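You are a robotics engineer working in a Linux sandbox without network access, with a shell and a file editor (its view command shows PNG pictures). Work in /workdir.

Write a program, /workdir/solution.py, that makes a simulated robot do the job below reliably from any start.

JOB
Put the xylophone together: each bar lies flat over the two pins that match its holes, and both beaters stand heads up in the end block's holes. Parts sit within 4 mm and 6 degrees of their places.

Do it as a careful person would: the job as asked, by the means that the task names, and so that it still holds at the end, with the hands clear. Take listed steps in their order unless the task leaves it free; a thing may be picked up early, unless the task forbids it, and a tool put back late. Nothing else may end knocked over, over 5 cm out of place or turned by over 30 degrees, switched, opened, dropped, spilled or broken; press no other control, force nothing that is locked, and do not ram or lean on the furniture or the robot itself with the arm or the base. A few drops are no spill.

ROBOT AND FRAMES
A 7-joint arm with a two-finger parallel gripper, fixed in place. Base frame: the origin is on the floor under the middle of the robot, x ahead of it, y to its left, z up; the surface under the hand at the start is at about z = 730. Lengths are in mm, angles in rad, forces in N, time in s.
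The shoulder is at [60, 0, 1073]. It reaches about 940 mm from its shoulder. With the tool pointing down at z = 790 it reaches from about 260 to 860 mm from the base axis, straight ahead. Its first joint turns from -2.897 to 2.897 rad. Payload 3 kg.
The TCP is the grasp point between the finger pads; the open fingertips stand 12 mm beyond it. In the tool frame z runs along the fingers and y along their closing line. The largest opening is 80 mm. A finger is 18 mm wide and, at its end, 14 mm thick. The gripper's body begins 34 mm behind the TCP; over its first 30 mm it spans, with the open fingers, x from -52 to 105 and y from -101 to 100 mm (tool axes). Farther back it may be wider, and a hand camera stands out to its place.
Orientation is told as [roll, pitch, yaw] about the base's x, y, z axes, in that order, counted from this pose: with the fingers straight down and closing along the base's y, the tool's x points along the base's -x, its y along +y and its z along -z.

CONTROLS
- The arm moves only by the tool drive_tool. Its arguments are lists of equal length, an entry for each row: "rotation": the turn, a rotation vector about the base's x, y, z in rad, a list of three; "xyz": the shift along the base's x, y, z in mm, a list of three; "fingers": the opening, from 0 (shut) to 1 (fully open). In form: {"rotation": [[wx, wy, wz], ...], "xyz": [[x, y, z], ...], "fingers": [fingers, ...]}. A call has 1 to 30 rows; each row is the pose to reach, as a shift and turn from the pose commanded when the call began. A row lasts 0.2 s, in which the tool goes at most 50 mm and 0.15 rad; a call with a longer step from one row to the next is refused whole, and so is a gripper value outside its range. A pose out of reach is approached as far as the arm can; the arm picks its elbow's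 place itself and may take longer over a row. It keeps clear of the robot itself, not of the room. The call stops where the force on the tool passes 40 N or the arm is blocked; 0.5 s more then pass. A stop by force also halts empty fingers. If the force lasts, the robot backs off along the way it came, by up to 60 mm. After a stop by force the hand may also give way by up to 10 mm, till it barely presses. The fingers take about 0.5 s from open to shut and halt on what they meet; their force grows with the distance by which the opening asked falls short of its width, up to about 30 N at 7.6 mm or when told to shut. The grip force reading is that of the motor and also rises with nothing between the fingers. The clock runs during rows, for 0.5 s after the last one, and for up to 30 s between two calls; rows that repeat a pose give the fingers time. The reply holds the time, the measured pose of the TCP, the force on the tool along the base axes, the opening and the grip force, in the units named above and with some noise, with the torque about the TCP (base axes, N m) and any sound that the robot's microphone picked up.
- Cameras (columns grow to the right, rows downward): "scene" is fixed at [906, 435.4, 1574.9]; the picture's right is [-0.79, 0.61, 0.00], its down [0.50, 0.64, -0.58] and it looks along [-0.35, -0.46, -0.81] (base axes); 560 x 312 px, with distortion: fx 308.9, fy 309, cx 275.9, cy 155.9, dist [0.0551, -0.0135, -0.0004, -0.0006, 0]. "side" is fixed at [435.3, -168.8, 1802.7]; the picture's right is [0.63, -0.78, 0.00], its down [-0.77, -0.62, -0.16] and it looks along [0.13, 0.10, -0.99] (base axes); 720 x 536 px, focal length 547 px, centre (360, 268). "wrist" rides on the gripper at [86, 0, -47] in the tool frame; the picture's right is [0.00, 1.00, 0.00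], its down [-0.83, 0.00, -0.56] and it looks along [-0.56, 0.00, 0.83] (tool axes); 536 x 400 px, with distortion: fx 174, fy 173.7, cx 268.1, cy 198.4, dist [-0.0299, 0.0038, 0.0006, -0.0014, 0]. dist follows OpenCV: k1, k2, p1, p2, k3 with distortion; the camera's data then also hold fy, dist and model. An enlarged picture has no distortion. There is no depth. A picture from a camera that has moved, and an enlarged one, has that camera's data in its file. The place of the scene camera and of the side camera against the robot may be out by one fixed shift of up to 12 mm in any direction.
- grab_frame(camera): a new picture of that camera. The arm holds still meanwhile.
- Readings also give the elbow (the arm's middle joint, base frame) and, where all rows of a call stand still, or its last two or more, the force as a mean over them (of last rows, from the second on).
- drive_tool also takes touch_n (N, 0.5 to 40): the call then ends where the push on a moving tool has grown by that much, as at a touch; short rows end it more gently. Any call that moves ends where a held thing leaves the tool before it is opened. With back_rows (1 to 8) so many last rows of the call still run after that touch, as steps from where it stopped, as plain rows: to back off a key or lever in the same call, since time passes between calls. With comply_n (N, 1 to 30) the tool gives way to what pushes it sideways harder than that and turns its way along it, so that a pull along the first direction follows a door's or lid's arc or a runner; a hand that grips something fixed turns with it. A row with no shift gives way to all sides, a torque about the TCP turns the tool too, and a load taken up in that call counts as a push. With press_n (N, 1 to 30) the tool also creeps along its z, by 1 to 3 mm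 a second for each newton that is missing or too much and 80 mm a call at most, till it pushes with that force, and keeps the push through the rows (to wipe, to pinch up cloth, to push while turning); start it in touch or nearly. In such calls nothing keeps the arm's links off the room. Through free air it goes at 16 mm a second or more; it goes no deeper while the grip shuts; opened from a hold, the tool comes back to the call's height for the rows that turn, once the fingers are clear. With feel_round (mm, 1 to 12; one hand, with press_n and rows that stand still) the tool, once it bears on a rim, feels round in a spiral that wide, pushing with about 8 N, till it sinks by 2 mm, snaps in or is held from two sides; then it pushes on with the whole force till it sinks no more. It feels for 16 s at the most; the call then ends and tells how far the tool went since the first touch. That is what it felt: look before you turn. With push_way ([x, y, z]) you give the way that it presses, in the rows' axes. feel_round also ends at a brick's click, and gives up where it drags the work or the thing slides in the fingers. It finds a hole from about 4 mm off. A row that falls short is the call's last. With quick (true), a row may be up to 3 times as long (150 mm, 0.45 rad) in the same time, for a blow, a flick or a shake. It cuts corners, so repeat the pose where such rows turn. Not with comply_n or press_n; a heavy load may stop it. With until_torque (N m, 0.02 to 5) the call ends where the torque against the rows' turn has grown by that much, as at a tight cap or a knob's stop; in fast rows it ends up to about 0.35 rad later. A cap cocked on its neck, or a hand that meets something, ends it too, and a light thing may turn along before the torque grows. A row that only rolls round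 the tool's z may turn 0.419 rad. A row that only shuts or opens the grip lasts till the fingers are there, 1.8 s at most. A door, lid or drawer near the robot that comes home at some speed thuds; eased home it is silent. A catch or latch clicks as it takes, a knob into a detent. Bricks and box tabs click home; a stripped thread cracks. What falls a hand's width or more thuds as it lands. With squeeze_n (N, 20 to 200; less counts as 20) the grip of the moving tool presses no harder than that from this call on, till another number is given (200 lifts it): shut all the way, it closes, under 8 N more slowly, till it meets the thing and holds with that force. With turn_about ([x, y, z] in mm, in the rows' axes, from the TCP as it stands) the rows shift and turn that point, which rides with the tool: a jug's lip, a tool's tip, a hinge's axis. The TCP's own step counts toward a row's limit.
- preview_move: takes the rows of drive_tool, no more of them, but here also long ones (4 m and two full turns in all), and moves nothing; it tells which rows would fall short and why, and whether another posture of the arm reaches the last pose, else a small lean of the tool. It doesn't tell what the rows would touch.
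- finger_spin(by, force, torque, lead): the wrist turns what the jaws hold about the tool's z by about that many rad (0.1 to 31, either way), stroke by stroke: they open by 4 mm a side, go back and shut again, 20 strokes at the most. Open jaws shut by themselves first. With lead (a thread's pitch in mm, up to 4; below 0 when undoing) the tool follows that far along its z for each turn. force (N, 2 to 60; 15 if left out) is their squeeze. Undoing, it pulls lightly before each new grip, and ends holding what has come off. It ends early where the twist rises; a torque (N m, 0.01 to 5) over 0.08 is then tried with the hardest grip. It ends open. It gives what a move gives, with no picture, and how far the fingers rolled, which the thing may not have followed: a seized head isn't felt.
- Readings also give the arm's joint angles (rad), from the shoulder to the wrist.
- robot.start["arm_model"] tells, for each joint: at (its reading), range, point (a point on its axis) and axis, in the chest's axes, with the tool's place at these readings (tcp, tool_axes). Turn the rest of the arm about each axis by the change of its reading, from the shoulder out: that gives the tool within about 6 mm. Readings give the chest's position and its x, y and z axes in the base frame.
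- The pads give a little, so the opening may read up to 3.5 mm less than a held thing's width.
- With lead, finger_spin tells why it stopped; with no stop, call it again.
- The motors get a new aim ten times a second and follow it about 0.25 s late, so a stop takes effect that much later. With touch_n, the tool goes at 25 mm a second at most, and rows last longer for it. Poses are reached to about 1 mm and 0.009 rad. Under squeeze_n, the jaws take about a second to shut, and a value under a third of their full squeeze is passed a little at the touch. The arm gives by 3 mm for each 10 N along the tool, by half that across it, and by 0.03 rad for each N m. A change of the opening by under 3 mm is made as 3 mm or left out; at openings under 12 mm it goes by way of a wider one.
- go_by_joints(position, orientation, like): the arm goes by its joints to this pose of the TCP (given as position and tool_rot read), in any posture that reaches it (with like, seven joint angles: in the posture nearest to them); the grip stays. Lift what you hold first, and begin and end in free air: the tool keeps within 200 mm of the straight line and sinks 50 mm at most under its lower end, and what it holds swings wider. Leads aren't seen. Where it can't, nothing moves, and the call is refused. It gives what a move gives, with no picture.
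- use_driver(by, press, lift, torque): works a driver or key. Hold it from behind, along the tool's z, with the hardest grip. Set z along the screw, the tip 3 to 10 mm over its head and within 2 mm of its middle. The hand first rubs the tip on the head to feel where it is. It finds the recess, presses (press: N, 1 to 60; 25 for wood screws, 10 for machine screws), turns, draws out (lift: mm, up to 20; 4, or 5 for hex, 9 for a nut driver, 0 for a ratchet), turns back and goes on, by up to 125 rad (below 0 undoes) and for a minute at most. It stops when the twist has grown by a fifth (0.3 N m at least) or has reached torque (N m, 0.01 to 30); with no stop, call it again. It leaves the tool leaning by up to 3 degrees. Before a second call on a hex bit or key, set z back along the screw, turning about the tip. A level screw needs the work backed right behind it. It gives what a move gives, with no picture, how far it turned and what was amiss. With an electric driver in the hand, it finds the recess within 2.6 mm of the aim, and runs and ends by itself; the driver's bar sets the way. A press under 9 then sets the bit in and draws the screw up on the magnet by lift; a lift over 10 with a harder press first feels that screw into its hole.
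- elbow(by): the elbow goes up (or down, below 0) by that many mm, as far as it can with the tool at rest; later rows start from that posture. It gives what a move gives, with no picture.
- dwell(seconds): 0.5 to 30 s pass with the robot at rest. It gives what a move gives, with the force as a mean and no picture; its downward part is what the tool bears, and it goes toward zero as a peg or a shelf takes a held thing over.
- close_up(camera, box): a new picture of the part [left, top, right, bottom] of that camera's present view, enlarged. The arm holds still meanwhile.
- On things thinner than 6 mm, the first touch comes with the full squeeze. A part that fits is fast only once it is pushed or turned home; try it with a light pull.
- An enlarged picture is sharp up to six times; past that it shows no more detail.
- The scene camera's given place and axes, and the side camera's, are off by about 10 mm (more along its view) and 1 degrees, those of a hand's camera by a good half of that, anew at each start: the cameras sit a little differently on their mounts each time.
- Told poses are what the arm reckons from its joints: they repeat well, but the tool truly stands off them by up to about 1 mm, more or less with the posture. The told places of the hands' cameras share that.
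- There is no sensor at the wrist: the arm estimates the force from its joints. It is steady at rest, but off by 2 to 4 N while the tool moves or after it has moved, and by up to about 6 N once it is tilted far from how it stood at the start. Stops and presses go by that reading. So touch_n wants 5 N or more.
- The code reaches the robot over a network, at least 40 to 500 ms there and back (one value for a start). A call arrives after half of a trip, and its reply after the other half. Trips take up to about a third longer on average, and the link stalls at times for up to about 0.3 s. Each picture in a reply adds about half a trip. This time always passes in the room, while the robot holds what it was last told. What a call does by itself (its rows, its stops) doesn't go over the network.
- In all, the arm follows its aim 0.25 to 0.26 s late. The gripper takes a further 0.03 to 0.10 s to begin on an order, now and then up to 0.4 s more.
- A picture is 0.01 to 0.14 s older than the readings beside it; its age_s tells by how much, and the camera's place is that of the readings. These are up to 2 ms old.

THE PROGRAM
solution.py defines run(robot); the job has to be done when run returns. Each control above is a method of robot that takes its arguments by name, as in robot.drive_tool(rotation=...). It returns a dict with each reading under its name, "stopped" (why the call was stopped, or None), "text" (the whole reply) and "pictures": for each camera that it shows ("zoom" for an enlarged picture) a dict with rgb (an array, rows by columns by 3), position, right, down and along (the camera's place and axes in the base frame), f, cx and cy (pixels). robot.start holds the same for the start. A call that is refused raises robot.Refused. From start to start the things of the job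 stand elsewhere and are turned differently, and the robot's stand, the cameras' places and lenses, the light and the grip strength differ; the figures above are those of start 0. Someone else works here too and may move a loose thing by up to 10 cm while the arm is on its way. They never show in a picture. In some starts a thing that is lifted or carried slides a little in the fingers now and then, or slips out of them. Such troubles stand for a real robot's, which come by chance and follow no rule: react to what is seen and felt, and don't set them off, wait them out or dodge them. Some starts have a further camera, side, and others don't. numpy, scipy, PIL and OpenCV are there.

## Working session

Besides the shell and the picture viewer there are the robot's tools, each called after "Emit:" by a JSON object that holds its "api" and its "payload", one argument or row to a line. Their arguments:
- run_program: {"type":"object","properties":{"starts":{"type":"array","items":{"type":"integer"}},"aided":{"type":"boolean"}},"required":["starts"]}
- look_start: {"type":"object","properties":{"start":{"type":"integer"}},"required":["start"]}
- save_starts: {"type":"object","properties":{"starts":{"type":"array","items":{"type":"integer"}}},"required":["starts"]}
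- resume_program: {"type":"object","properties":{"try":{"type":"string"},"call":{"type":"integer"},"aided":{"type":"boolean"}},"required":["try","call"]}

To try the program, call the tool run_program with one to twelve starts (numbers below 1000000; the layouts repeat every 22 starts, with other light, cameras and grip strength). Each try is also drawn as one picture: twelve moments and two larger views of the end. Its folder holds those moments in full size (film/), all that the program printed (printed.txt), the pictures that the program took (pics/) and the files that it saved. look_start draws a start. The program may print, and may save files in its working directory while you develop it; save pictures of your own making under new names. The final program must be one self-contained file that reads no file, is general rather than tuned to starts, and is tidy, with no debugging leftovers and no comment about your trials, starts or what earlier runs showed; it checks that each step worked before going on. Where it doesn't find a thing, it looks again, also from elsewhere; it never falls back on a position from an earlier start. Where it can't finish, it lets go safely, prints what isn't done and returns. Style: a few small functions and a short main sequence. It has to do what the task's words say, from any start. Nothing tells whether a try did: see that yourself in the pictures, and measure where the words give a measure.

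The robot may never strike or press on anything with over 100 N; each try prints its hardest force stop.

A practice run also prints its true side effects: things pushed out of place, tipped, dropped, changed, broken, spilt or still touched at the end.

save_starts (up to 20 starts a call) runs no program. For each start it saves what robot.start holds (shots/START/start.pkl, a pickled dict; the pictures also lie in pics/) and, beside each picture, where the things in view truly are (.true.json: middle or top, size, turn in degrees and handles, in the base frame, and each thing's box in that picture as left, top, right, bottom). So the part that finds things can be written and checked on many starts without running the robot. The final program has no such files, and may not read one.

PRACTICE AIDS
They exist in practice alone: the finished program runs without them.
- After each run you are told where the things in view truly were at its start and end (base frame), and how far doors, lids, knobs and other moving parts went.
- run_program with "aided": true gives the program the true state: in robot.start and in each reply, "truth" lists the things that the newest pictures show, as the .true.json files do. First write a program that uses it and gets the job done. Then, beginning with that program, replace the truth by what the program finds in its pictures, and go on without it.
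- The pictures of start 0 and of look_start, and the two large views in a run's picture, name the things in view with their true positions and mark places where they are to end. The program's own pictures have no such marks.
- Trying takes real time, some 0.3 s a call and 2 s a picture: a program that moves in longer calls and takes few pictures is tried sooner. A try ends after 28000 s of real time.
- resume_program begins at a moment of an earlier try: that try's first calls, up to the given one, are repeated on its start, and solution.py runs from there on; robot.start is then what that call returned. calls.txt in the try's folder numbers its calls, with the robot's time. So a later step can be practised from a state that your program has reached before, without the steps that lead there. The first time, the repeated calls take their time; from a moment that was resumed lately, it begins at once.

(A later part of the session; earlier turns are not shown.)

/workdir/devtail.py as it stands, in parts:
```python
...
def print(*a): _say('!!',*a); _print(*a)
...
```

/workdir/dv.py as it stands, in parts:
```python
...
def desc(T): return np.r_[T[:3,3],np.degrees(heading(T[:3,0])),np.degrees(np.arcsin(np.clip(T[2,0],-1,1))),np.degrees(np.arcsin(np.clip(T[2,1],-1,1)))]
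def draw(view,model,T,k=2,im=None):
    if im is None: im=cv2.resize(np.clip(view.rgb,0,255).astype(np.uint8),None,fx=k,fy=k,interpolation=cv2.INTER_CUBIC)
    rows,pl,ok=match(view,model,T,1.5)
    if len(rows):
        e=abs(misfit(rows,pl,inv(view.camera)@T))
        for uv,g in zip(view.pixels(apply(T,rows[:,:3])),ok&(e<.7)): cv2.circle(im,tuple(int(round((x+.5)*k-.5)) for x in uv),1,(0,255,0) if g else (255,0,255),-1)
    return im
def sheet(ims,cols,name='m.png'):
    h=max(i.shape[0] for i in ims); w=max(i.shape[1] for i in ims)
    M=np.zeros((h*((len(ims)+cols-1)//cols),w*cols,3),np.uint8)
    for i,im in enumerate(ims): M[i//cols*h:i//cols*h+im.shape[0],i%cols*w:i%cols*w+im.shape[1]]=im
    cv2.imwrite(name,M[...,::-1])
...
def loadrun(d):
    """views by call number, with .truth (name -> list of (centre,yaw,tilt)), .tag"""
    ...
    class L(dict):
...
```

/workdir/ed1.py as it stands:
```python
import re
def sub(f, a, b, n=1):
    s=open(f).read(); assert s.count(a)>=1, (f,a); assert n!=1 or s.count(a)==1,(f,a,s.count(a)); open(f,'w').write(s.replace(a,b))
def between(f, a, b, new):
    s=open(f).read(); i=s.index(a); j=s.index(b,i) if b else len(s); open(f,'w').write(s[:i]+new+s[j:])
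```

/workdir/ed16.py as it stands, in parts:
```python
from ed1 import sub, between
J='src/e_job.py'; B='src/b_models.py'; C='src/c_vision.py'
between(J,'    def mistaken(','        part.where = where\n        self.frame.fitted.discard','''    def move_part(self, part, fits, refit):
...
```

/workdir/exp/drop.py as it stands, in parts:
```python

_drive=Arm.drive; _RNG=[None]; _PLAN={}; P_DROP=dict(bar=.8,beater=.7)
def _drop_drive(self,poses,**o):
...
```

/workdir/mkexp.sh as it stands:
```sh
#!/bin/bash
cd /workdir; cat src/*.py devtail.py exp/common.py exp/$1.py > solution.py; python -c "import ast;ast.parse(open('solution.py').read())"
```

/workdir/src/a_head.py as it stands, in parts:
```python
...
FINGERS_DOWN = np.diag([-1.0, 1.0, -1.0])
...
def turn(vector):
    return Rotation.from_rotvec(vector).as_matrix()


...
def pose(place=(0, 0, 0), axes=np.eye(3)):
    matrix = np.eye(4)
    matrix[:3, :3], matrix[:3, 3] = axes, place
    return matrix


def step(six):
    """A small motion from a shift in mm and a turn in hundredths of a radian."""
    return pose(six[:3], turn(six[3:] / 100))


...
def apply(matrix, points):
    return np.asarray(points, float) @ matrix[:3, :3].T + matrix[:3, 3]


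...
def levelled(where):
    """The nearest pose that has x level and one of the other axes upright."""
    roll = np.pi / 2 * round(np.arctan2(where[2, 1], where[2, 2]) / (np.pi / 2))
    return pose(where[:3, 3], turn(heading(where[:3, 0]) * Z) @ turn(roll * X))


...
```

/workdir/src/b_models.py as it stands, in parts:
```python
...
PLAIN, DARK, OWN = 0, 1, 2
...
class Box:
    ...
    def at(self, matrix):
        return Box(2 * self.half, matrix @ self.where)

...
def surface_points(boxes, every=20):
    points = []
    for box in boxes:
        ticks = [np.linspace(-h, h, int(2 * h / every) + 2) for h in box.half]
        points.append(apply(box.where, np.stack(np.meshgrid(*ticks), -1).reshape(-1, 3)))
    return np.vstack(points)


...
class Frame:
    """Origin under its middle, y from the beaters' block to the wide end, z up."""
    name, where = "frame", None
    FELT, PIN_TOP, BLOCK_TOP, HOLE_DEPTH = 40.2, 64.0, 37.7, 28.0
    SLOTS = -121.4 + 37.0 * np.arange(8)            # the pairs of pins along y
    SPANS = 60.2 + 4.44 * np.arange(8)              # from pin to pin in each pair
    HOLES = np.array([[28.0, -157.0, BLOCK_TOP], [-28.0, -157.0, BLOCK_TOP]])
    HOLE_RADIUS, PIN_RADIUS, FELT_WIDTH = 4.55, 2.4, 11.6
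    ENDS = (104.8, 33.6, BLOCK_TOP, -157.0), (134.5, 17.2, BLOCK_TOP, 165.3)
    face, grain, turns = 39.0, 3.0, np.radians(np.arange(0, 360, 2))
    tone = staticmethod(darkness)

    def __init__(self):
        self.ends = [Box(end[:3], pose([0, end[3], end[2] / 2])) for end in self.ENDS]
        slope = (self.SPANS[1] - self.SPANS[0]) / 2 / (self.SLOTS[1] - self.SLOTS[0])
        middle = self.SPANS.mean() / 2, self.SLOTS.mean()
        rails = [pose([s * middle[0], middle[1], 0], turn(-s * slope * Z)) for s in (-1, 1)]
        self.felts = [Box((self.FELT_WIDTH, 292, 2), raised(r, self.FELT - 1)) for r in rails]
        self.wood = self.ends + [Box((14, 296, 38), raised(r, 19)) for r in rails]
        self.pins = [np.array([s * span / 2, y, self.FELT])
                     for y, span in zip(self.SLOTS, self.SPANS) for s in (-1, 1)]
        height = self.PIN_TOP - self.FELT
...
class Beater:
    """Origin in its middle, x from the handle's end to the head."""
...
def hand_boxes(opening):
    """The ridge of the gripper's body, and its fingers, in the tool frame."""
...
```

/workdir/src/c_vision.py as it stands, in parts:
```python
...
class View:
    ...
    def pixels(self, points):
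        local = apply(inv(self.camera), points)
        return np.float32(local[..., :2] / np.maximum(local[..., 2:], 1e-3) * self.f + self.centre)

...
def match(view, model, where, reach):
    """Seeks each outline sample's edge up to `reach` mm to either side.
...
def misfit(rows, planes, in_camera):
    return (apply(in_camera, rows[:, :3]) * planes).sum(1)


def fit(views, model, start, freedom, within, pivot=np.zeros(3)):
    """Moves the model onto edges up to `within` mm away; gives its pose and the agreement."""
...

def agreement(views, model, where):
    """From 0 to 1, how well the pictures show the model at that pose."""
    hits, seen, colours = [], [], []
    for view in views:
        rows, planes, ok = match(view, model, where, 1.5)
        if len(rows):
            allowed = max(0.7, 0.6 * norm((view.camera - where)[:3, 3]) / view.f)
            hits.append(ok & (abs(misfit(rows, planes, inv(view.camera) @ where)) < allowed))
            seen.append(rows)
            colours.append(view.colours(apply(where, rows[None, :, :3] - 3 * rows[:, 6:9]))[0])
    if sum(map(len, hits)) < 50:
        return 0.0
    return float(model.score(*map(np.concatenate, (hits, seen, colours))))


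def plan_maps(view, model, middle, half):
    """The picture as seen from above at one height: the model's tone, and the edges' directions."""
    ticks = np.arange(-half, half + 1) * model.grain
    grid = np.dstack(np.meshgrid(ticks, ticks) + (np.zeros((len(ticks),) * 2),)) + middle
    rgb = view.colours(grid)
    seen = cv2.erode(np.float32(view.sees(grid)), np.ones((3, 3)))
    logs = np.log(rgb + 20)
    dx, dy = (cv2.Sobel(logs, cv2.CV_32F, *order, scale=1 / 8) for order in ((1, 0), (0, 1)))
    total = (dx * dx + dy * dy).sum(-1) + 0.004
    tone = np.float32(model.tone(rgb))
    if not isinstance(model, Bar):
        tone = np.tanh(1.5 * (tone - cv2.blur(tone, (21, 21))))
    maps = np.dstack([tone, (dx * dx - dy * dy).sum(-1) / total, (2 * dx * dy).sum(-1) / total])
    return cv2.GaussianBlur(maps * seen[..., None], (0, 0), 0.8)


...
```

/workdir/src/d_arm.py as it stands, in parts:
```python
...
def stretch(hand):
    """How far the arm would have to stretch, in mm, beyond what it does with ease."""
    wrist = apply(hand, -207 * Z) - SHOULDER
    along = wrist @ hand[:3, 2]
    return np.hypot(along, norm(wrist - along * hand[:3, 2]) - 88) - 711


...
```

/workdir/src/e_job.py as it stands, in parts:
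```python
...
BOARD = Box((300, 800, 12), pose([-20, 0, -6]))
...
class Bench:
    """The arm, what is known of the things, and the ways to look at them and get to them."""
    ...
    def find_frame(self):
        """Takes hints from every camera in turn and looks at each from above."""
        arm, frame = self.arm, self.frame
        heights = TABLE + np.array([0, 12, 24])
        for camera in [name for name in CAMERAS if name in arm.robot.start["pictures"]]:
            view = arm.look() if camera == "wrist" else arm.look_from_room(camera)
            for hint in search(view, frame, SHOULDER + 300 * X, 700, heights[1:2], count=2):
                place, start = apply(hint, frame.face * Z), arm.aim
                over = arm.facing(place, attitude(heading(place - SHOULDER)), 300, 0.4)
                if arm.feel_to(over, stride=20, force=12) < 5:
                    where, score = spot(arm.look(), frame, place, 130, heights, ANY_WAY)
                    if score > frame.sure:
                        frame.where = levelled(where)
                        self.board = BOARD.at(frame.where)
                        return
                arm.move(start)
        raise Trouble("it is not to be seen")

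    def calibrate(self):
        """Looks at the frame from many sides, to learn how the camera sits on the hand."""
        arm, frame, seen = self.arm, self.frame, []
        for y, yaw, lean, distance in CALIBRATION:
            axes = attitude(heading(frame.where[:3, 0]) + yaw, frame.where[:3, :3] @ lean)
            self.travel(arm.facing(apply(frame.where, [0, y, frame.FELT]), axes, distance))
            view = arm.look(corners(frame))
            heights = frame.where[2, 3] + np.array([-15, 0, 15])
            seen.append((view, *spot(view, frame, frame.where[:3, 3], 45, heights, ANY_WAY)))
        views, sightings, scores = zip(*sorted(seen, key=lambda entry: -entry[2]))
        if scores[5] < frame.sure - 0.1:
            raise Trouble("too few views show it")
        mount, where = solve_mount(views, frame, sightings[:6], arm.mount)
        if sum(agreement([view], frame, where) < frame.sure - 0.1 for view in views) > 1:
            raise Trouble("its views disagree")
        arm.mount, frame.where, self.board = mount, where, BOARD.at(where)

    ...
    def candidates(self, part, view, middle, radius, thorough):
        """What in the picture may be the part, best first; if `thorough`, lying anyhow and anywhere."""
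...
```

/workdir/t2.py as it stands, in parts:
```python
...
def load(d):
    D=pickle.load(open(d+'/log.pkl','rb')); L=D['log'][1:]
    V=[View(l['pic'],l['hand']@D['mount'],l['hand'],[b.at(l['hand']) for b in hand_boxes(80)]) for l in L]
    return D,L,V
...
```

View /workdir/m.png

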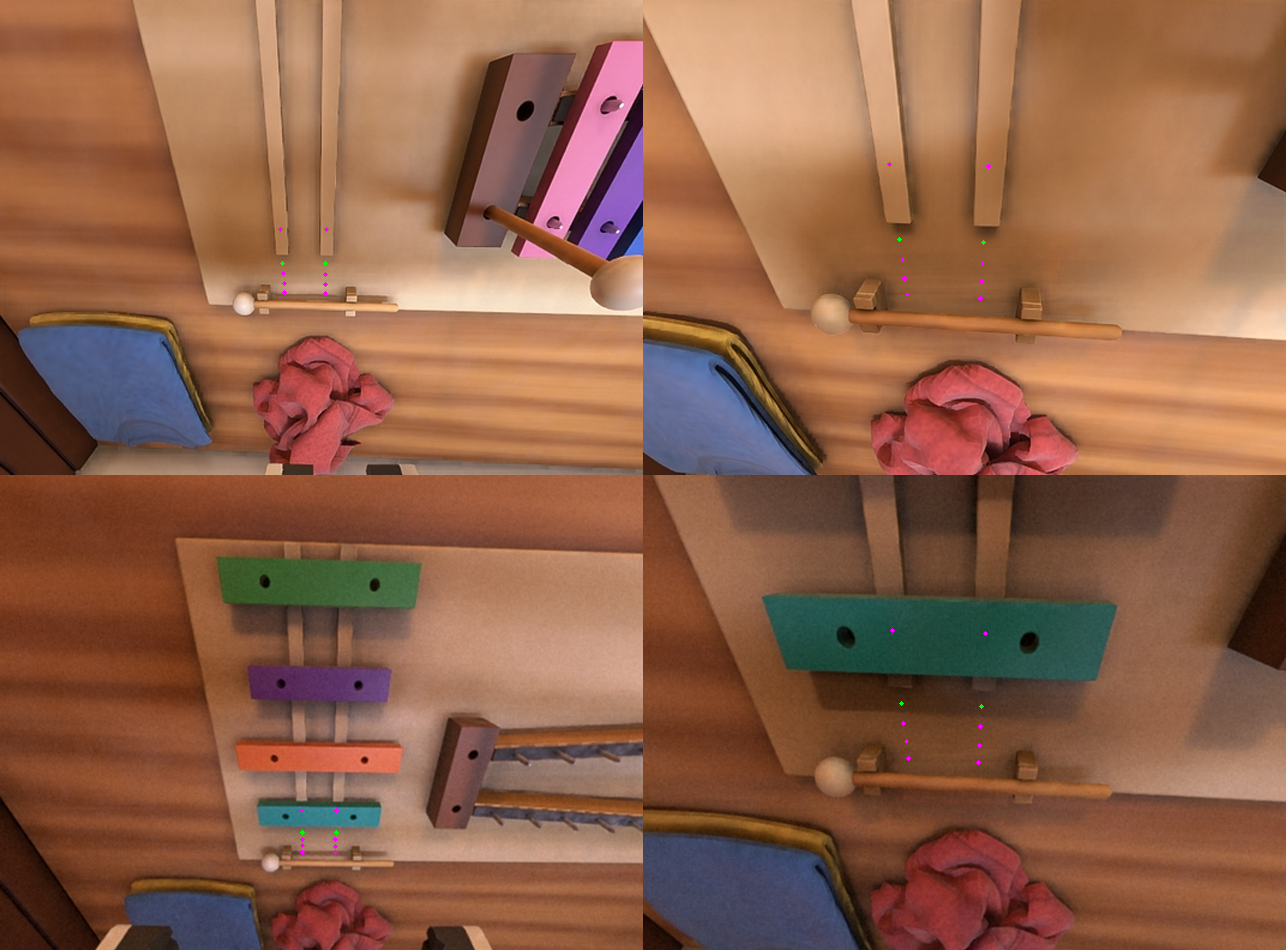

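```bash
cd /workdir && cat > t45.py <<'E'
from dv import *
R=[]
for d in sorted(glob.glob('runs/026*')+glob.glob('runs/03[2-9]*')):
    try: s,L=pickle.load(open(d+'/log.pkl','rb'))
    except: continue
    tr=open(d+'/trace.txt').read()
    for m in re.finditer(r'^(\d+) drive_tool feel_to<take_hold',tr,re.M):
        i=int(m[1]); n,k,r=L[i-1]; p=next(q for _,_,q in L[i-2::-1] if 'position' in q)
        tgt=np.array(p['position'])+k['xyz'][-1]; e=np.array(r['position'])-tgt
        A=Rotation.from_euler('xyz',r['tool_rot']).as_matrix()@FINGERS_DOWN; H=pose(tgt,A)
        low=apply(H,surface_points(hand_boxes(r['gripper_width'])[1:],3))[:,2].min()
        R.append((round(stretch(H),1),d[5:],tgt.round(0),e.round(1),'lean',round(np.arccos(-A[2,2]),2),'low',round(low,1),'q4',r['joint angles'][3],r['contact_force']))
for r in sorted(R,key=lambda r:-r[0])[:22]: print(*r)
E
python t45.py
```

```text
-1.2 033_start3115 [ 792. -330.  763.] [-0.5 -0.1 -0.6] lean 0.08 low 749.1 q4 0.756 [1.4, 0.1, -0.8]
-1.3 026_start39 [ 793. -329.  763.] [0.5 0.5 0.4] lean 0.08 low 749.7 q4 0.747 [-0.1, -0.3, -0.3]
-1.4 034_start4010 [423. 770. 762.] [-0.1  0.   0.4] lean 0.4 low 742.1 q4 0.796 [-0.3, -1.0, -0.7]
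-1.6 036_start77123 [ 792. -330.  763.] [ 0.4 -0.4  0.8] lean 0.08 low 749.1 q4 0.756 [-0.8, -2.4, 0.6]
-1.8 034_start4002 [ 792. -330.  763.] [-0.7 -0.7 -0.4] lean 0.08 low 749.5 q4 0.785 [-0.1, -0.1, 2.3]
-1.9 026_start42 [ 793. -330.  763.] [0.2 0.1 0.1] lean 0.08 low 749.4 q4 0.78 [1.7, -0.6, 0.3]
-1.9 026_start50 [440. 766. 765.] [ 0.9 -0.4 -0.5] lean 0.44 low 744.7 q4 0.784 [0.7, 0.9, 0.9]
-2.0 034_start4003 [ 743. -479.  763.] [-0.4 -0.1 -0.3] lean 0.32 low 744.1 q4 0.763 [0.4, -0.9, -1.9]
-2.0 034_start4010 [829. 362. 762.] [ 0.  -0.   0.5] lean 0.4 low 742.3 q4 0.813 [1.5, 0.1, 0.0]
-2.1 032_start1007 [ 792. -330.  763.] [ 0.3 -0.3 -0.1] lean 0.08 low 749.4 q4 0.791 [0.2, 2.0, 2.6]
-2.1 032_start50 [829. 363. 762.] [-0.4 -0.1  0.1] lean 0.4 low 742.4 q4 0.813 [1.5, -0.9, -0.5]
-2.1 036_start5007 [ 793. -330.  763.] [-0.   0.5 -0.4] lean 0.08 low 748.8 q4 0.799 [0.1, -1.1, 0.3]
-2.1 036_start5011 [ 792. -329.  762.] [-0.2 -0.1  0.8] lean 0.08 low 748.5 q4 0.775 [0.1, 0.6, 1.4]
-2.3 033_start1007 [ 792. -330.  763.] [ 0.4 -0.3  0.3] lean 0.08 low 749.0 q4 0.789 [0.4, 0.9, -1.1]
-2.6 032_start50 [422. 769. 764.] [ 0.1 -0.3 -0.2] lean 0.4 low 743.9 q4 0.819 [2.6, 0.7, 0.3]
-2.7 034_start4011 [828. 362. 764.] [ 0.2 -0.1 -0.4] lean 0.4 low 744.2 q4 0.805 [0.5, -1.0, -1.0]
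-2.7 036_start5002 [ 792. -413.  761.] [ 1.9 -0.7  5.6] lean 0.37 low 742.2 q4 0.749 [-0.1, -1.4, -1.6]
-2.7 036_start5003 [828. 363. 763.] [-0.3 -0.1 -0.2] lean 0.4 low 743.0 q4 0.822 [-0.7, 0.9, 2.0]
-2.8 026_start73 [409. 780. 766.] [-0.4 -0.2  0.6] lean 0.44 low 745.9 q4 0.826 [-2.1, 0.2, 0.3]
-2.8 035_start4009 [ 792. -422.  763.] [ 0.5 -0.2  0.1] lean 0.4 low 743.0 q4 0.752 [1.7, 0.9, 1.4]
-3.0 026_start119 [828. 362. 763.] [-0.3  0.2 -0.3] lean 0.4 low 743.0 q4 0.812 [-0.9, 0.3, 0.7]
-3.0 026_start119 [409. 780. 766.] [-0.  -0.4  0.1] lean 0.44 low 745.8 q4 0.829 [-0.6, 1.1, -0.5]
```

```bash
cd /workdir && cat > t46.py <<'E'
from dv import *
ims=[]
def truth(F,side): return F@pose([116,side*285,20.3],turn(side*np.pi/2*Z))
for d,ks in(('036_start5010',(31,41,43,46)),('036_start5002',(32,56,58,61))):
    V,tags,m,F=loadrun('runs/'+d); b=Beater()
    for k in ks:
        v=V[k]; T=truth(F,-1); W,s=fit([v],b,T,b.loose,2.5)
        rows,pl,ok=match(v,b,W,1.5); allowed=max(0.7,0.6*norm((v.camera-W)[:3,3])/v.f); h=ok&(abs(misfit(rows,pl,inv(v.camera)@W))<allowed)
        print(d,k,tags[k][:10],round(s,2),desc(inv(T)@W),'shaft',round(h[rows[:,9]==PLAIN].mean(),2),'ok',round(ok[rows[:,9]==PLAIN].mean(),2),'ball',round(h[rows[:,9]==OWN].mean(),2),'ok',round(ok[rows[:,9]==OWN].mean(),2))
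        im=draw(v,b,W,2); c=(v.pixels(W[:3,3][None])[0]*2).astype(int); r=int(v.f/norm((v.camera-W)[:3,3])*190)
        im=cv2.getRectSubPix(im,(2*r,2*r),tuple(map(float,c))); ims.append(cv2.resize(im,(360,360),interpolation=cv2.INTER_AREA))
sheet(ims,4)
E
python t46.py
```

```text
036_start5010 31 survey<get 0.62 [ 1.67 -2.72  2.69  6.29 -7.2   0.39] shaft 0.87 ok 1.0 ball 0.62 ok 0.98
036_start5010 41 look_round 0.43 [ 1.5  -0.45  0.97  2.31 -3.04  0.06] shaft 0.43 ok 1.0 ball 0.79 ok 0.98
036_start5010 43 look_round 0.5 [-1.3   0.89 -0.86 -0.36  1.66  0.01] shaft 0.92 ok 1.0 ball 0.5 ok 0.92
036_start5010 46 look_round 0.88 [-0.96  0.1  -2.37  0.19 -1.08  0.  ] shaft 0.88 ok 1.0 ball 0.92 ok 1.0
036_start5002 32 survey<get 0.62 [ 2.18 -4.67  4.71  6.49 -7.65  0.43] shaft 0.96 ok 1.0 ball 0.62 ok 1.0
036_start5002 56 look_round 0.67 [ 2.96 -2.57  2.9   4.44 -6.24  0.24] shaft 0.67 ok 0.99 ball 0.69 ok 0.79
036_start5002 58 look_round 0.27 [-2.53 -4.66 16.07  2.85 -9.51  0.23] shaft 0.89 ok 1.0 ball 0.27 ok 0.81
036_start5002 61 look_round 0.85 [ 0.53  0.19 -1.33  0.45 -1.56  0.01] shaft 0.96 ok 1.0 ball 0.85 ok 1.0
```

View /workdir/m.png

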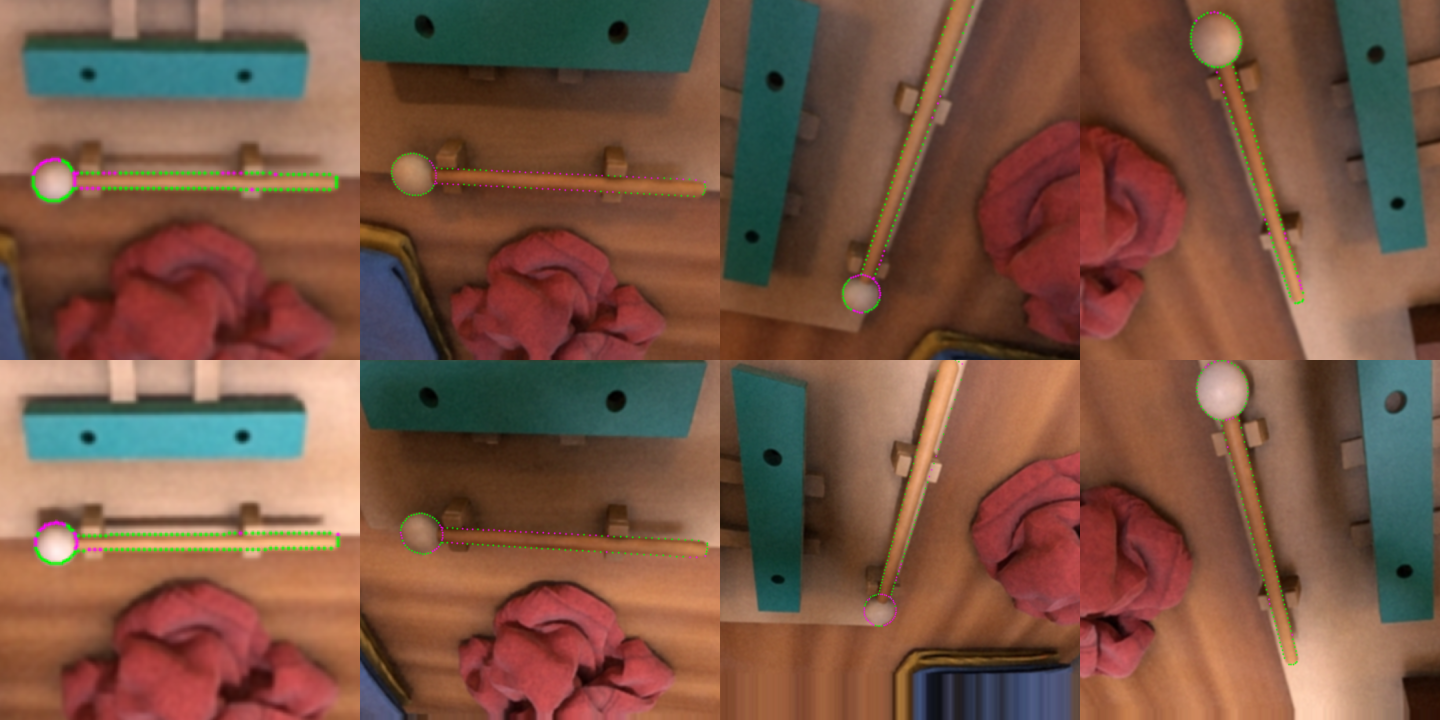

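```bash
cd /workdir; grep -H "ROUND beater" runs/02[1-9]*/trace.txt runs/03*/trace.txt | awk '{print $5,$4,$1,$6,$7,$8,$9,$10}' | sed 's#runs/##; s#/trace.txt:##' | sort -n | head -24; cat > t47.py <<'E'
from dv import *
from multiprocessing import Pool
import types
def one(d):
    V,tags,m,F=loadrun(d); out=[]
    T=[F@pose([116,s*285,20.3],turn(s*np.pi/2*Z)) for s in(-1,1)]
    ks=[k for k,t in tags.items() if t.startswith('survey<get_b')][:2]+[k for k,t in tags.items() if t.startswith('look_round')][:3]
    b=Beater(); B=Bench.__new__(Bench); B.frame=Frame(); B.frame.where=F; B.board=BOARD.at(F); B.parts=[b]
    for k in ks:
        v=V[k]; c=v.camera; mid=c[:3,3]+c[:3,2]*(c[2,3]-757)/-c[2,2]
        for W,s in B.candidates(b,v,mid,210,True):
            e=min(norm((W-t)@[*Beater.BALL,1]) + 30*norm((W-t)[:3,0]) for t in T)
            out.append((s,e,d[5:],k,tags[k][:6]))
    return out
if __name__=='__main__':
    cv2.setNumThreads(1)
    R=sum(Pool(2).map(one,sorted(glob.glob('runs/036*')+glob.glob('runs/034*'))),[])
    print('false:',*[f'{s:.2f}/{e:.0f}mm@{d[4:]}:{k}' for s,e,d,k,t in sorted(R,reverse=True) if e>45][:10])
    best_={}
    for s,e,d,k,t in R:
        if e<=45 and t=='survey': best_[d,k]=max(best_.get((d,k),0),s)
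    print('true, survey:',len(best_),np.sort(list(best_.values()))[:16])
E
time python t47.py
```

```text
-366.0 796.9 022_start11 754.6 -92.3 4.6 0.1 ->
-262.2 531.7 022_start10 755.2 90.3 0.0 0.0 ->
-261.3 531.9 022_start10 752.9 90.5 0.0 0.0 ->
-261.0 531.9 022_start10 752.1 90.4 0.0 0.0 ->
-249.1 747.8 022_start12 748.8 -89.7 0.0 0.0 ->
-248.0 746.0 022_start12 752.4 -89.7 0.0 0.0 ->
-224.9 686.4 022_start10 760.8 -97.2 0.0 0.0 ->
-193.7 606.9 022_start10 784.2 45.0 0.0 0.0 ->
0.56 True 026_start50 417.5 781.1 747.0 139.1 12.6
0.56 True 036_start5010 792.2 -364.7 760.5 -90.6 0.7
0.60 True 034_start4009 792.7 -415.5 761.7 -90.5 0.4
0.62 True 035_start4009 792.5 -415.9 762.6 -90.4 -0.3
0.62 True 036_start5002 793.0 -415.8 762.0 -89.8 -0.4
0.63 True 027_start1 546.8 278.6 760.1 -89.1 -6.0
0.69 True 023_start7 648.7 172.2 752.6 135.0 0.1
0.69 True 026_start50 445.8 763.2 760.5 132.9 0.2
0.69 True 027_start4 597.2 200.6 752.9 90.1 -0.1
0.70 True 023_start21 481.7 110.4 752.4 -89.8 -0.3
0.74 True 023_start14 622.9 -94.5 803.4 89.7 2.6
0.74 True 023_start16 667.0 -320.1 768.6 -90.6 -9.7
0.75 True 023_start21 638.3 -410.1 749.9 166.1 2.5
0.75 True 027_start6 456.8 652.9 788.6 132.8 -31.0
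0.75 True 034_start4008 792.1 -365.4 765.1 -89.3 -2.7
0.76 True 027_start4 791.9 -366.6 761.9 -90.6 0.0
false: 0.66/53mm@start4009:32 0.66/46mm@start5009:31 0.65/47mm@start5002:32 0.62/48mm@start912345:31 0.60/47mm@start5003:30 0.56/55mm@start5006:33 0.53/64mm@start4003:32 0.45/60mm@start5002:44 0.44/58mm@start5011:23 0.42/275mm@start5006:150
true, survey: 48 [0.46 0.48 0.52 0.53 0.54 0.54 0.54 0.54 0.58 0.58 0.58 0.58 0.6  0.6  0.62 0.67]
real	7m40.609s
user	14m4.489s
sys	0m5.008s
```

```bash
cd /workdir && cat > t48.py <<'E'
from dv import *
import dv
src=open('src/c_vision.py').read(); a=src[src.index('def agreement'):src.index('def plan_maps')]
cases=[('036_start5010',(41,43,46)),('036_start5002',(56,58,61)),('034_start4009',(199,201,204)),('036_start5002',(42,44,47))]
for least in (0.7,1.0):
    exec(a.replace('max(0.7,',f'max({least},'),dv.__dict__)
    for d,ks in cases:
        V,tags,m,F=loadrun('runs/'+d); b=Beater(); vs=[V[k] for k in ks]; s=1 if ks[0]==42 else -1
        T=F@pose([116,s*285,20.3],turn(s*np.pi/2*Z)); W,sc=dv.fit(vs,b,T,b.loose,6)
        rng=np.random.default_rng(1); bad=[]
        for i in range(14):
            S=T@step(rng.normal(size=6)*[8,8,10,0,15,8]); W2,s2=dv.fit(vs,b,S,b.loose,6)
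            e=np.abs(apply(inv(W)@W2,[b.TIP,b.BALL])-[b.TIP,b.BALL]).max()
            if e>4: bad.append((round(s2,2),round(float(e))))
        print(least,d,round(sc,2),[round(dv.agreement([v],b,W),2) for v in vs],'wrong',sorted(bad)[::-1][:3])
E
python t48.py
```

```text
0.7 036_start5010 0.55 [0.43, 0.35, 0.65] wrong [(0.31, 24), (0.31, 16), (0.3, 12)]
0.7 036_start5002 0.6 [0.6, 0.4, 0.81] wrong [(0.36, 10), (0.34, 10), (0.32, 9)]
0.7 034_start4009 0.59 [0.67, 0.44, 0.6] wrong [(0.29, 19), (0.28, 10), (0.28, 10)]
0.7 036_start5002 0.82 [0.82, 0.92, 0.65] wrong [(0.66, 25), (0.37, 10), (0.37, 9)]
1.0 036_start5010 0.77 [0.59, 0.6, 0.9] wrong [(0.41, 24), (0.41, 12), (0.41, 8)]
1.0 036_start5002 0.74 [0.71, 0.54, 0.96] wrong [(0.45, 10), (0.44, 10), (0.43, 9)]
1.0 034_start4009 0.74 [0.75, 0.65, 0.83] wrong [(0.38, 10), (0.38, 7), (0.37, 10)]
1.0 036_start5002 0.85 [0.86, 0.96, 0.69] wrong [(0.75, 25), (0.47, 9), (0.44, 10)]
```

```bash
cd /workdir && cat > e1.py <<'E'
from ed1 import *
f='src/c_vision.py'
sub(f,'''    hits, seen, colours = [], [], []
    for view in views:''','''    hits, seen, colours = [], [], []
    play = 0.7 if len(views) == 1 else 1.0          # between views, the arm's own error comes on top
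    for view in views:''')
sub(f,'allowed = max(0.7, 0.6','allowed = max(play, 0.6')
f='src/e_job.py'
sub(f,'''                    if score > frame.sure:
                        frame.where = levelled(where)''','''                    if score > frame.likely:
                        frame.where = levelled(where)''')
sub(f,'frame.sure - 0.1','frame.likely',2)
sub('src/b_models.py','''    tone = staticmethod(darkness)

    def __init__(self):
        self.ends''','''    likely = 0.56                                   # enough where other views bear it out
    tone = staticmethod(darkness)

    def __init__(self):
        self.ends''')
E
python e1.py && awk 'length>106 {print FILENAME": "FNR": "length}' src/*.py; grep -n "likely" src/*.py; sed -i 's/SEED=3/SEED=11/; s/P_DROP=dict(bar=.8,beater=.7)/P_DROP=dict(bar=.35,beater=.7)/' exp/drop.py; ./mkexp.sh drop; cp -r src bak/src_036
```

```text
src/b_models.py:103:    likely = 0.56                                   # enough where other views bear it out
src/e_job.py:103:                    if score > frame.likely:
src/e_job.py:120:        if scores[5] < frame.likely:
src/e_job.py:123:        if sum(agreement([view], frame, where) < frame.likely for view in views) > 1:
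```

Emit:
{"api": "run_program", "payload": {
  "starts": [5010,5002,5003,4007],
  "aided": true
}}

```text
start 5010: the program ran to its end; ended at 839 s after 352 calls; force stops 0; side effects: none; picture: runs/037_start5010/film.png
truly, at the start (base frame, mm): red xylophone bar middle [597.0, 215.0, 755.0], turned -90.0 degrees; orange xylophone bar middle [662.0, -375.0, 755.0], turned -90.0 degrees; yellow xylophone bar middle [727.0, 215.0, 755.0], turned -90.0 degrees; green xylophone bar middle [532.0, -375.0, 755.0], turned -90.0 degrees; teal xylophone bar middle [727.0, -375.0, 755.0], turned -90.0 degrees; blue xylophone bar middle [532.0, 215.0, 755.0], turned -90.0 degrees; purple xylophone bar middle [597.0, -375.0, 755.0], turned -90.0 degrees; pink xylophone bar middle [662.0, 215.0, 755.0], turned -90.0 degrees; xylophone beater middle [793.0, 205.0, 762.0], turned 0.0 degrees; xylophone beater middle [793.0, -365.0, 762.0], turned 180.0 degrees; xylophone frame middle [677.0, -80.0, 774.0], turned -90.0 degrees; plywood board middle [657.0, -80.0, 746.0], turned -90.0 degrees
truly, at the end (base frame, mm): red xylophone bar middle [677.0, 57.0, 788.0], turned 180.0 degrees; orange xylophone bar middle [677.0, 20.0, 788.0], turned 0.0 degrees; yellow xylophone bar middle [677.0, -17.0, 788.0], turned -180.0 degrees; green xylophone bar middle [678.0, -54.0, 788.0], turned 0.0 degrees; teal xylophone bar middle [677.0, -91.0, 788.0], turned 0.0 degrees; blue xylophone bar middle [677.0, -128.0, 788.0], turned 180.0 degrees; purple xylophone bar middle [677.0, -164.0, 788.0], turned 0.0 degrees; pink xylophone bar middle [677.0, -202.0, 788.0], turned -179.0 degrees; xylophone beater middle [705.0, -237.0, 830.0], turned -113.0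 degrees; xylophone beater middle [648.0, -235.0, 830.0], turned 69.0 degrees; xylophone frame middle [677.0, -80.0, 774.0], turned -90.0 degrees; plywood board middle [657.0, -80.0, 746.0], turned -90.0 degrees; red t-shirt middle [969.0, -367.0, 761.0], its own corners (two of the hem, then the upper outer ends) [[946.0, -396.0, 731.0], [954.0, -332.0, 731.0], [945.0, -280.0, 731.0], [1007.0, -406.0, 731.0]], the middle of its top edge [981.0, -345.0, 788.0], 20% lying open
truly, parts that move: top right linen drawer slides from 0 (shut) to 304 (open) mm: 0 at the start, 0 to 0 on the way, 0 at the end
purple bar: INJECTED drop at [ 677. -165.  832.]
purple bar: it is not in its seat
purple bar: it is held askew
yellow bar: INJECTED drop at [726. 216. 793.]
red bar: INJECTED drop at [643. 124. 832.]
beater: INJECTED drop at [ 676. -339.  897.]
the xylophone is together

start 5002: the program ran to its end; ended at 1536 s after 510 calls; force stops 0; side effects: none; picture: runs/037_start5002/film.png
truly, at the start (base frame, mm): red xylophone bar middle [597.0, 165.0, 755.0], turned -90.0 degrees; orange xylophone bar middle [662.0, -425.0, 755.0], turned -90.0 degrees; yellow xylophone bar middle [727.0, 165.0, 755.0], turned -90.0 degrees; green xylophone bar middle [532.0, -425.0, 755.0], turned -90.0 degrees; teal xylophone bar middle [727.0, -425.0, 755.0], turned -90.0 degrees; blue xylophone bar middle [532.0, 165.0, 755.0], turned -90.0 degrees; purple xylophone bar middle [597.0, -425.0, 755.0], turned -90.0 degrees; pink xylophone bar middle [662.0, 165.0, 755.0], turned -90.0 degrees; xylophone beater middle [793.0, 155.0, 762.0], turned 0.0 degrees; xylophone beater middle [793.0, -415.0, 762.0], turned 180.0 degrees; xylophone frame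 middle [677.0, -130.0, 774.0], turned -90.0 degrees; plywood board middle [657.0, -130.0, 746.0], turned -90.0 degrees
truly, at the end (base frame, mm): red xylophone bar middle [678.0, 7.0, 788.0], turned 180.0 degrees; orange xylophone bar middle [678.0, -30.0, 788.0], turned -180.0 degrees; yellow xylophone bar middle [678.0, -67.0, 788.0], turned 180.0 degrees; green xylophone bar middle [678.0, -103.0, 788.0], turned 0.0 degrees; teal xylophone bar middle [677.0, -141.0, 788.0], turned 0.0 degrees; blue xylophone bar middle [677.0, -179.0, 788.0], turned -180.0 degrees; purple xylophone bar middle [678.0, -215.0, 788.0], turned 0.0 degrees; pink xylophone bar middle [678.0, -251.0, 788.0], turned -179.0 degrees; xylophone beater middle [706.0, -288.0, 830.0], turned -114.0 degrees; xylophone beater middle [650.0, -287.0, 830.0], turned 23.0 degrees; xylophone frame middle [678.0, -130.0, 774.0], turned -90.0 degrees; plywood board middle [658.0, -130.0, 746.0], turned -90.0 degrees; red t-shirt middle [969.0, -417.0, 761.0], its own corners (two of the hem, then the upper outer ends) [[946.0, -446.0, 731.0], [954.0, -383.0, 731.0], [945.0, -330.0, 731.0], [1007.0, -456.0, 731.0]], the middle of its top edge [981.0, -396.0, 788.0], 20% lying open
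truly, parts that move: top right linen drawer slides from 0 (shut) to 304 (open) mm: 0 at the start, 0 to 0 on the way, 0 at the end
pink bar: INJECTED drop at [ 676. -252.  833.]
pink bar: it is not in its seat
pink bar: it is held askew
orange bar: INJECTED drop at [678. -29. 834.]
orange bar: it is not in its seat
purple bar: INJECTED drop at [ 673. -230.  832.]
purple bar: it is held askew
red bar: INJECTED drop at [648.  64. 833.]
red bar: it is held askew
beater: INJECTED drop at [ 763. -407.  847.]
the xylophone is together

start 5003: the program ran to its end; ended at 562 s after 255 calls; force stops 0; side effects: none; picture: runs/037_start5003/film.png
truly, at the start (base frame, mm): red xylophone bar middle [270.0, 645.0, 755.0], turned -45.0 degrees; orange xylophone bar middle [733.0, 274.0, 755.0], turned -45.0 degrees; yellow xylophone bar middle [362.0, 737.0, 755.0], turned -45.0 degrees; green xylophone bar middle [641.0, 182.0, 755.0], turned -45.0 degrees; teal xylophone bar middle [779.0, 320.0, 755.0], turned -45.0 degrees; blue xylophone bar middle [224.0, 599.0, 755.0], turned -45.0 degrees; purple xylophone bar middle [687.0, 228.0, 755.0], turned -45.0 degrees; pink xylophone bar middle [316.0, 691.0, 755.0], turned -45.0 degrees; xylophone beater middle [415.0, 776.0, 762.0], turned 45.0 degrees; xylophone beater middle [818.0, 374.0, 762.0], turned -135.0 degrees; xylophone frame middle [535.0, 493.0, 774.0], turned -45.0 degrees; plywood board middle [521.0, 479.0, 746.0], turned -45.0 degrees
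truly, at the end (base frame, mm): red xylophone bar middle [438.0, 590.0, 788.0], turned -135.0 degrees; orange xylophone bar middle [464.0, 564.0, 788.0], turned 45.0 degrees; yellow xylophone bar middle [491.0, 538.0, 788.0], turned -135.0 degrees; green xylophone bar middle [516.0, 512.0, 788.0], turned 45.0 degrees; teal xylophone bar middle [542.0, 486.0, 788.0], turned 45.0 degrees; blue xylophone bar middle [569.0, 460.0, 788.0], turned -135.0 degrees; purple xylophone bar middle [595.0, 433.0, 788.0], turned 45.0 degrees; pink xylophone bar middle [622.0, 407.0, 788.0], turned -136.0 degrees; xylophone beater middle [628.0, 361.0, 830.0], turned -46.0 degrees; xylophone beater middle [666.0, 402.0, 830.0], turned 77.0 degrees; xylophone frame middle [535.0, 493.0, 774.0], turned -45.0 degrees; plywood board middle [521.0, 479.0, 746.0], turned -45.0 degrees
truly, parts that move: top right linen drawer slides from 0 (shut) to 304 (open) mm: 0 at the start, 0 to 0 on the way, 0 at the end
pink bar: INJECTED drop at [512. 509. 833.]
beater: INJECTED drop at [801. 349. 849.]
the xylophone is together

start 4007: the program ran to its end; ended at 1309 s after 422 calls; force stops 0; side effects: none; picture: runs/037_start4007/film.png
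truly, at the start (base frame, mm): red xylophone bar middle [597.0, 265.0, 755.0], turned -90.0 degrees; orange xylophone bar middle [662.0, -325.0, 755.0], turned -90.0 degrees; yellow xylophone bar middle [727.0, 265.0, 755.0], turned -90.0 degrees; green xylophone bar middle [532.0, -325.0, 755.0], turned -90.0 degrees; teal xylophone bar middle [727.0, -325.0, 755.0], turned -90.0 degrees; blue xylophone bar middle [532.0, 265.0, 755.0], turned -90.0 degrees; purple xylophone bar middle [597.0, -325.0, 755.0], turned -90.0 degrees; pink xylophone bar middle [662.0, 265.0, 755.0], turned -90.0 degrees; xylophone beater middle [793.0, 255.0, 762.0], turned 0.0 degrees; xylophone beater middle [793.0, -315.0, 762.0], turned 180.0 degrees; xylophone frame middle [677.0, -30.0, 774.0], turned -90.0 degrees; plywood board middle [657.0, -30.0, 746.0], turned -90.0 degrees
truly, at the end (base frame, mm): red xylophone bar middle [677.0, 107.0, 788.0], turned 180.0 degrees; orange xylophone bar middle [677.0, 70.0, 788.0], turned 0.0 degrees; yellow xylophone bar middle [677.0, 33.0, 788.0], turned -180.0 degrees; green xylophone bar middle [677.0, -3.0, 788.0], turned 0.0 degrees; teal xylophone bar middle [678.0, -41.0, 788.0], turned 0.0 degrees; blue xylophone bar middle [676.0, -77.0, 788.0], turned 180.0 degrees; purple xylophone bar middle [677.0, -115.0, 788.0], turned 0.0 degrees; pink xylophone bar middle [679.0, 61.0, 748.0], turned -86.0 degrees; xylophone beater middle [705.0, -186.0, 830.0], turned -166.0 degrees; xylophone beater middle [652.0, -189.0, 830.0], turned -102.0 degrees; xylophone frame middle [677.0, -30.0, 774.0], turned -90.0 degrees; plywood board middle [657.0, -30.0, 746.0], turned -90.0 degrees; red t-shirt middle [969.0, -317.0, 761.0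], its own corners (two of the hem, then the upper outer ends) [[946.0, -346.0, 731.0], [954.0, -282.0, 731.0], [945.0, -230.0, 731.0], [1007.0, -356.0, 731.0]], the middle of its top edge [981.0, -295.0, 788.0], 20% lying open
truly, parts that move: top right linen drawer slides from 0 (shut) to 304 (open) mm: 0 at the start, 0 to 0 on the way, 0 at the end
pink bar: INJECTED drop at [671.  27. 833.]
pink bar: there is no room to take it
orange bar: INJECTED drop at [ 663. -326.  785.]
yellow bar: INJECTED drop at [728. 265. 815.]
pink bar: there is no room to take it
beater: INJECTED drop at [793. 270. 814.]
beater: INJECTED drop at [ 674. -284.  927.]
pink bar: there is no room to take it
pink bar: there is no room to take it
not done: pink bar
```

```bash
cd /workdir && python - <<'E'
from dv import *
V,tags,m,F=loadrun('runs/037_start4007')
ks=[k for k,t in tags.items() if t.startswith('look_round')][:2]
sheet([V[k].raw for k in ks],2)
E
```

```text
(no output)
```

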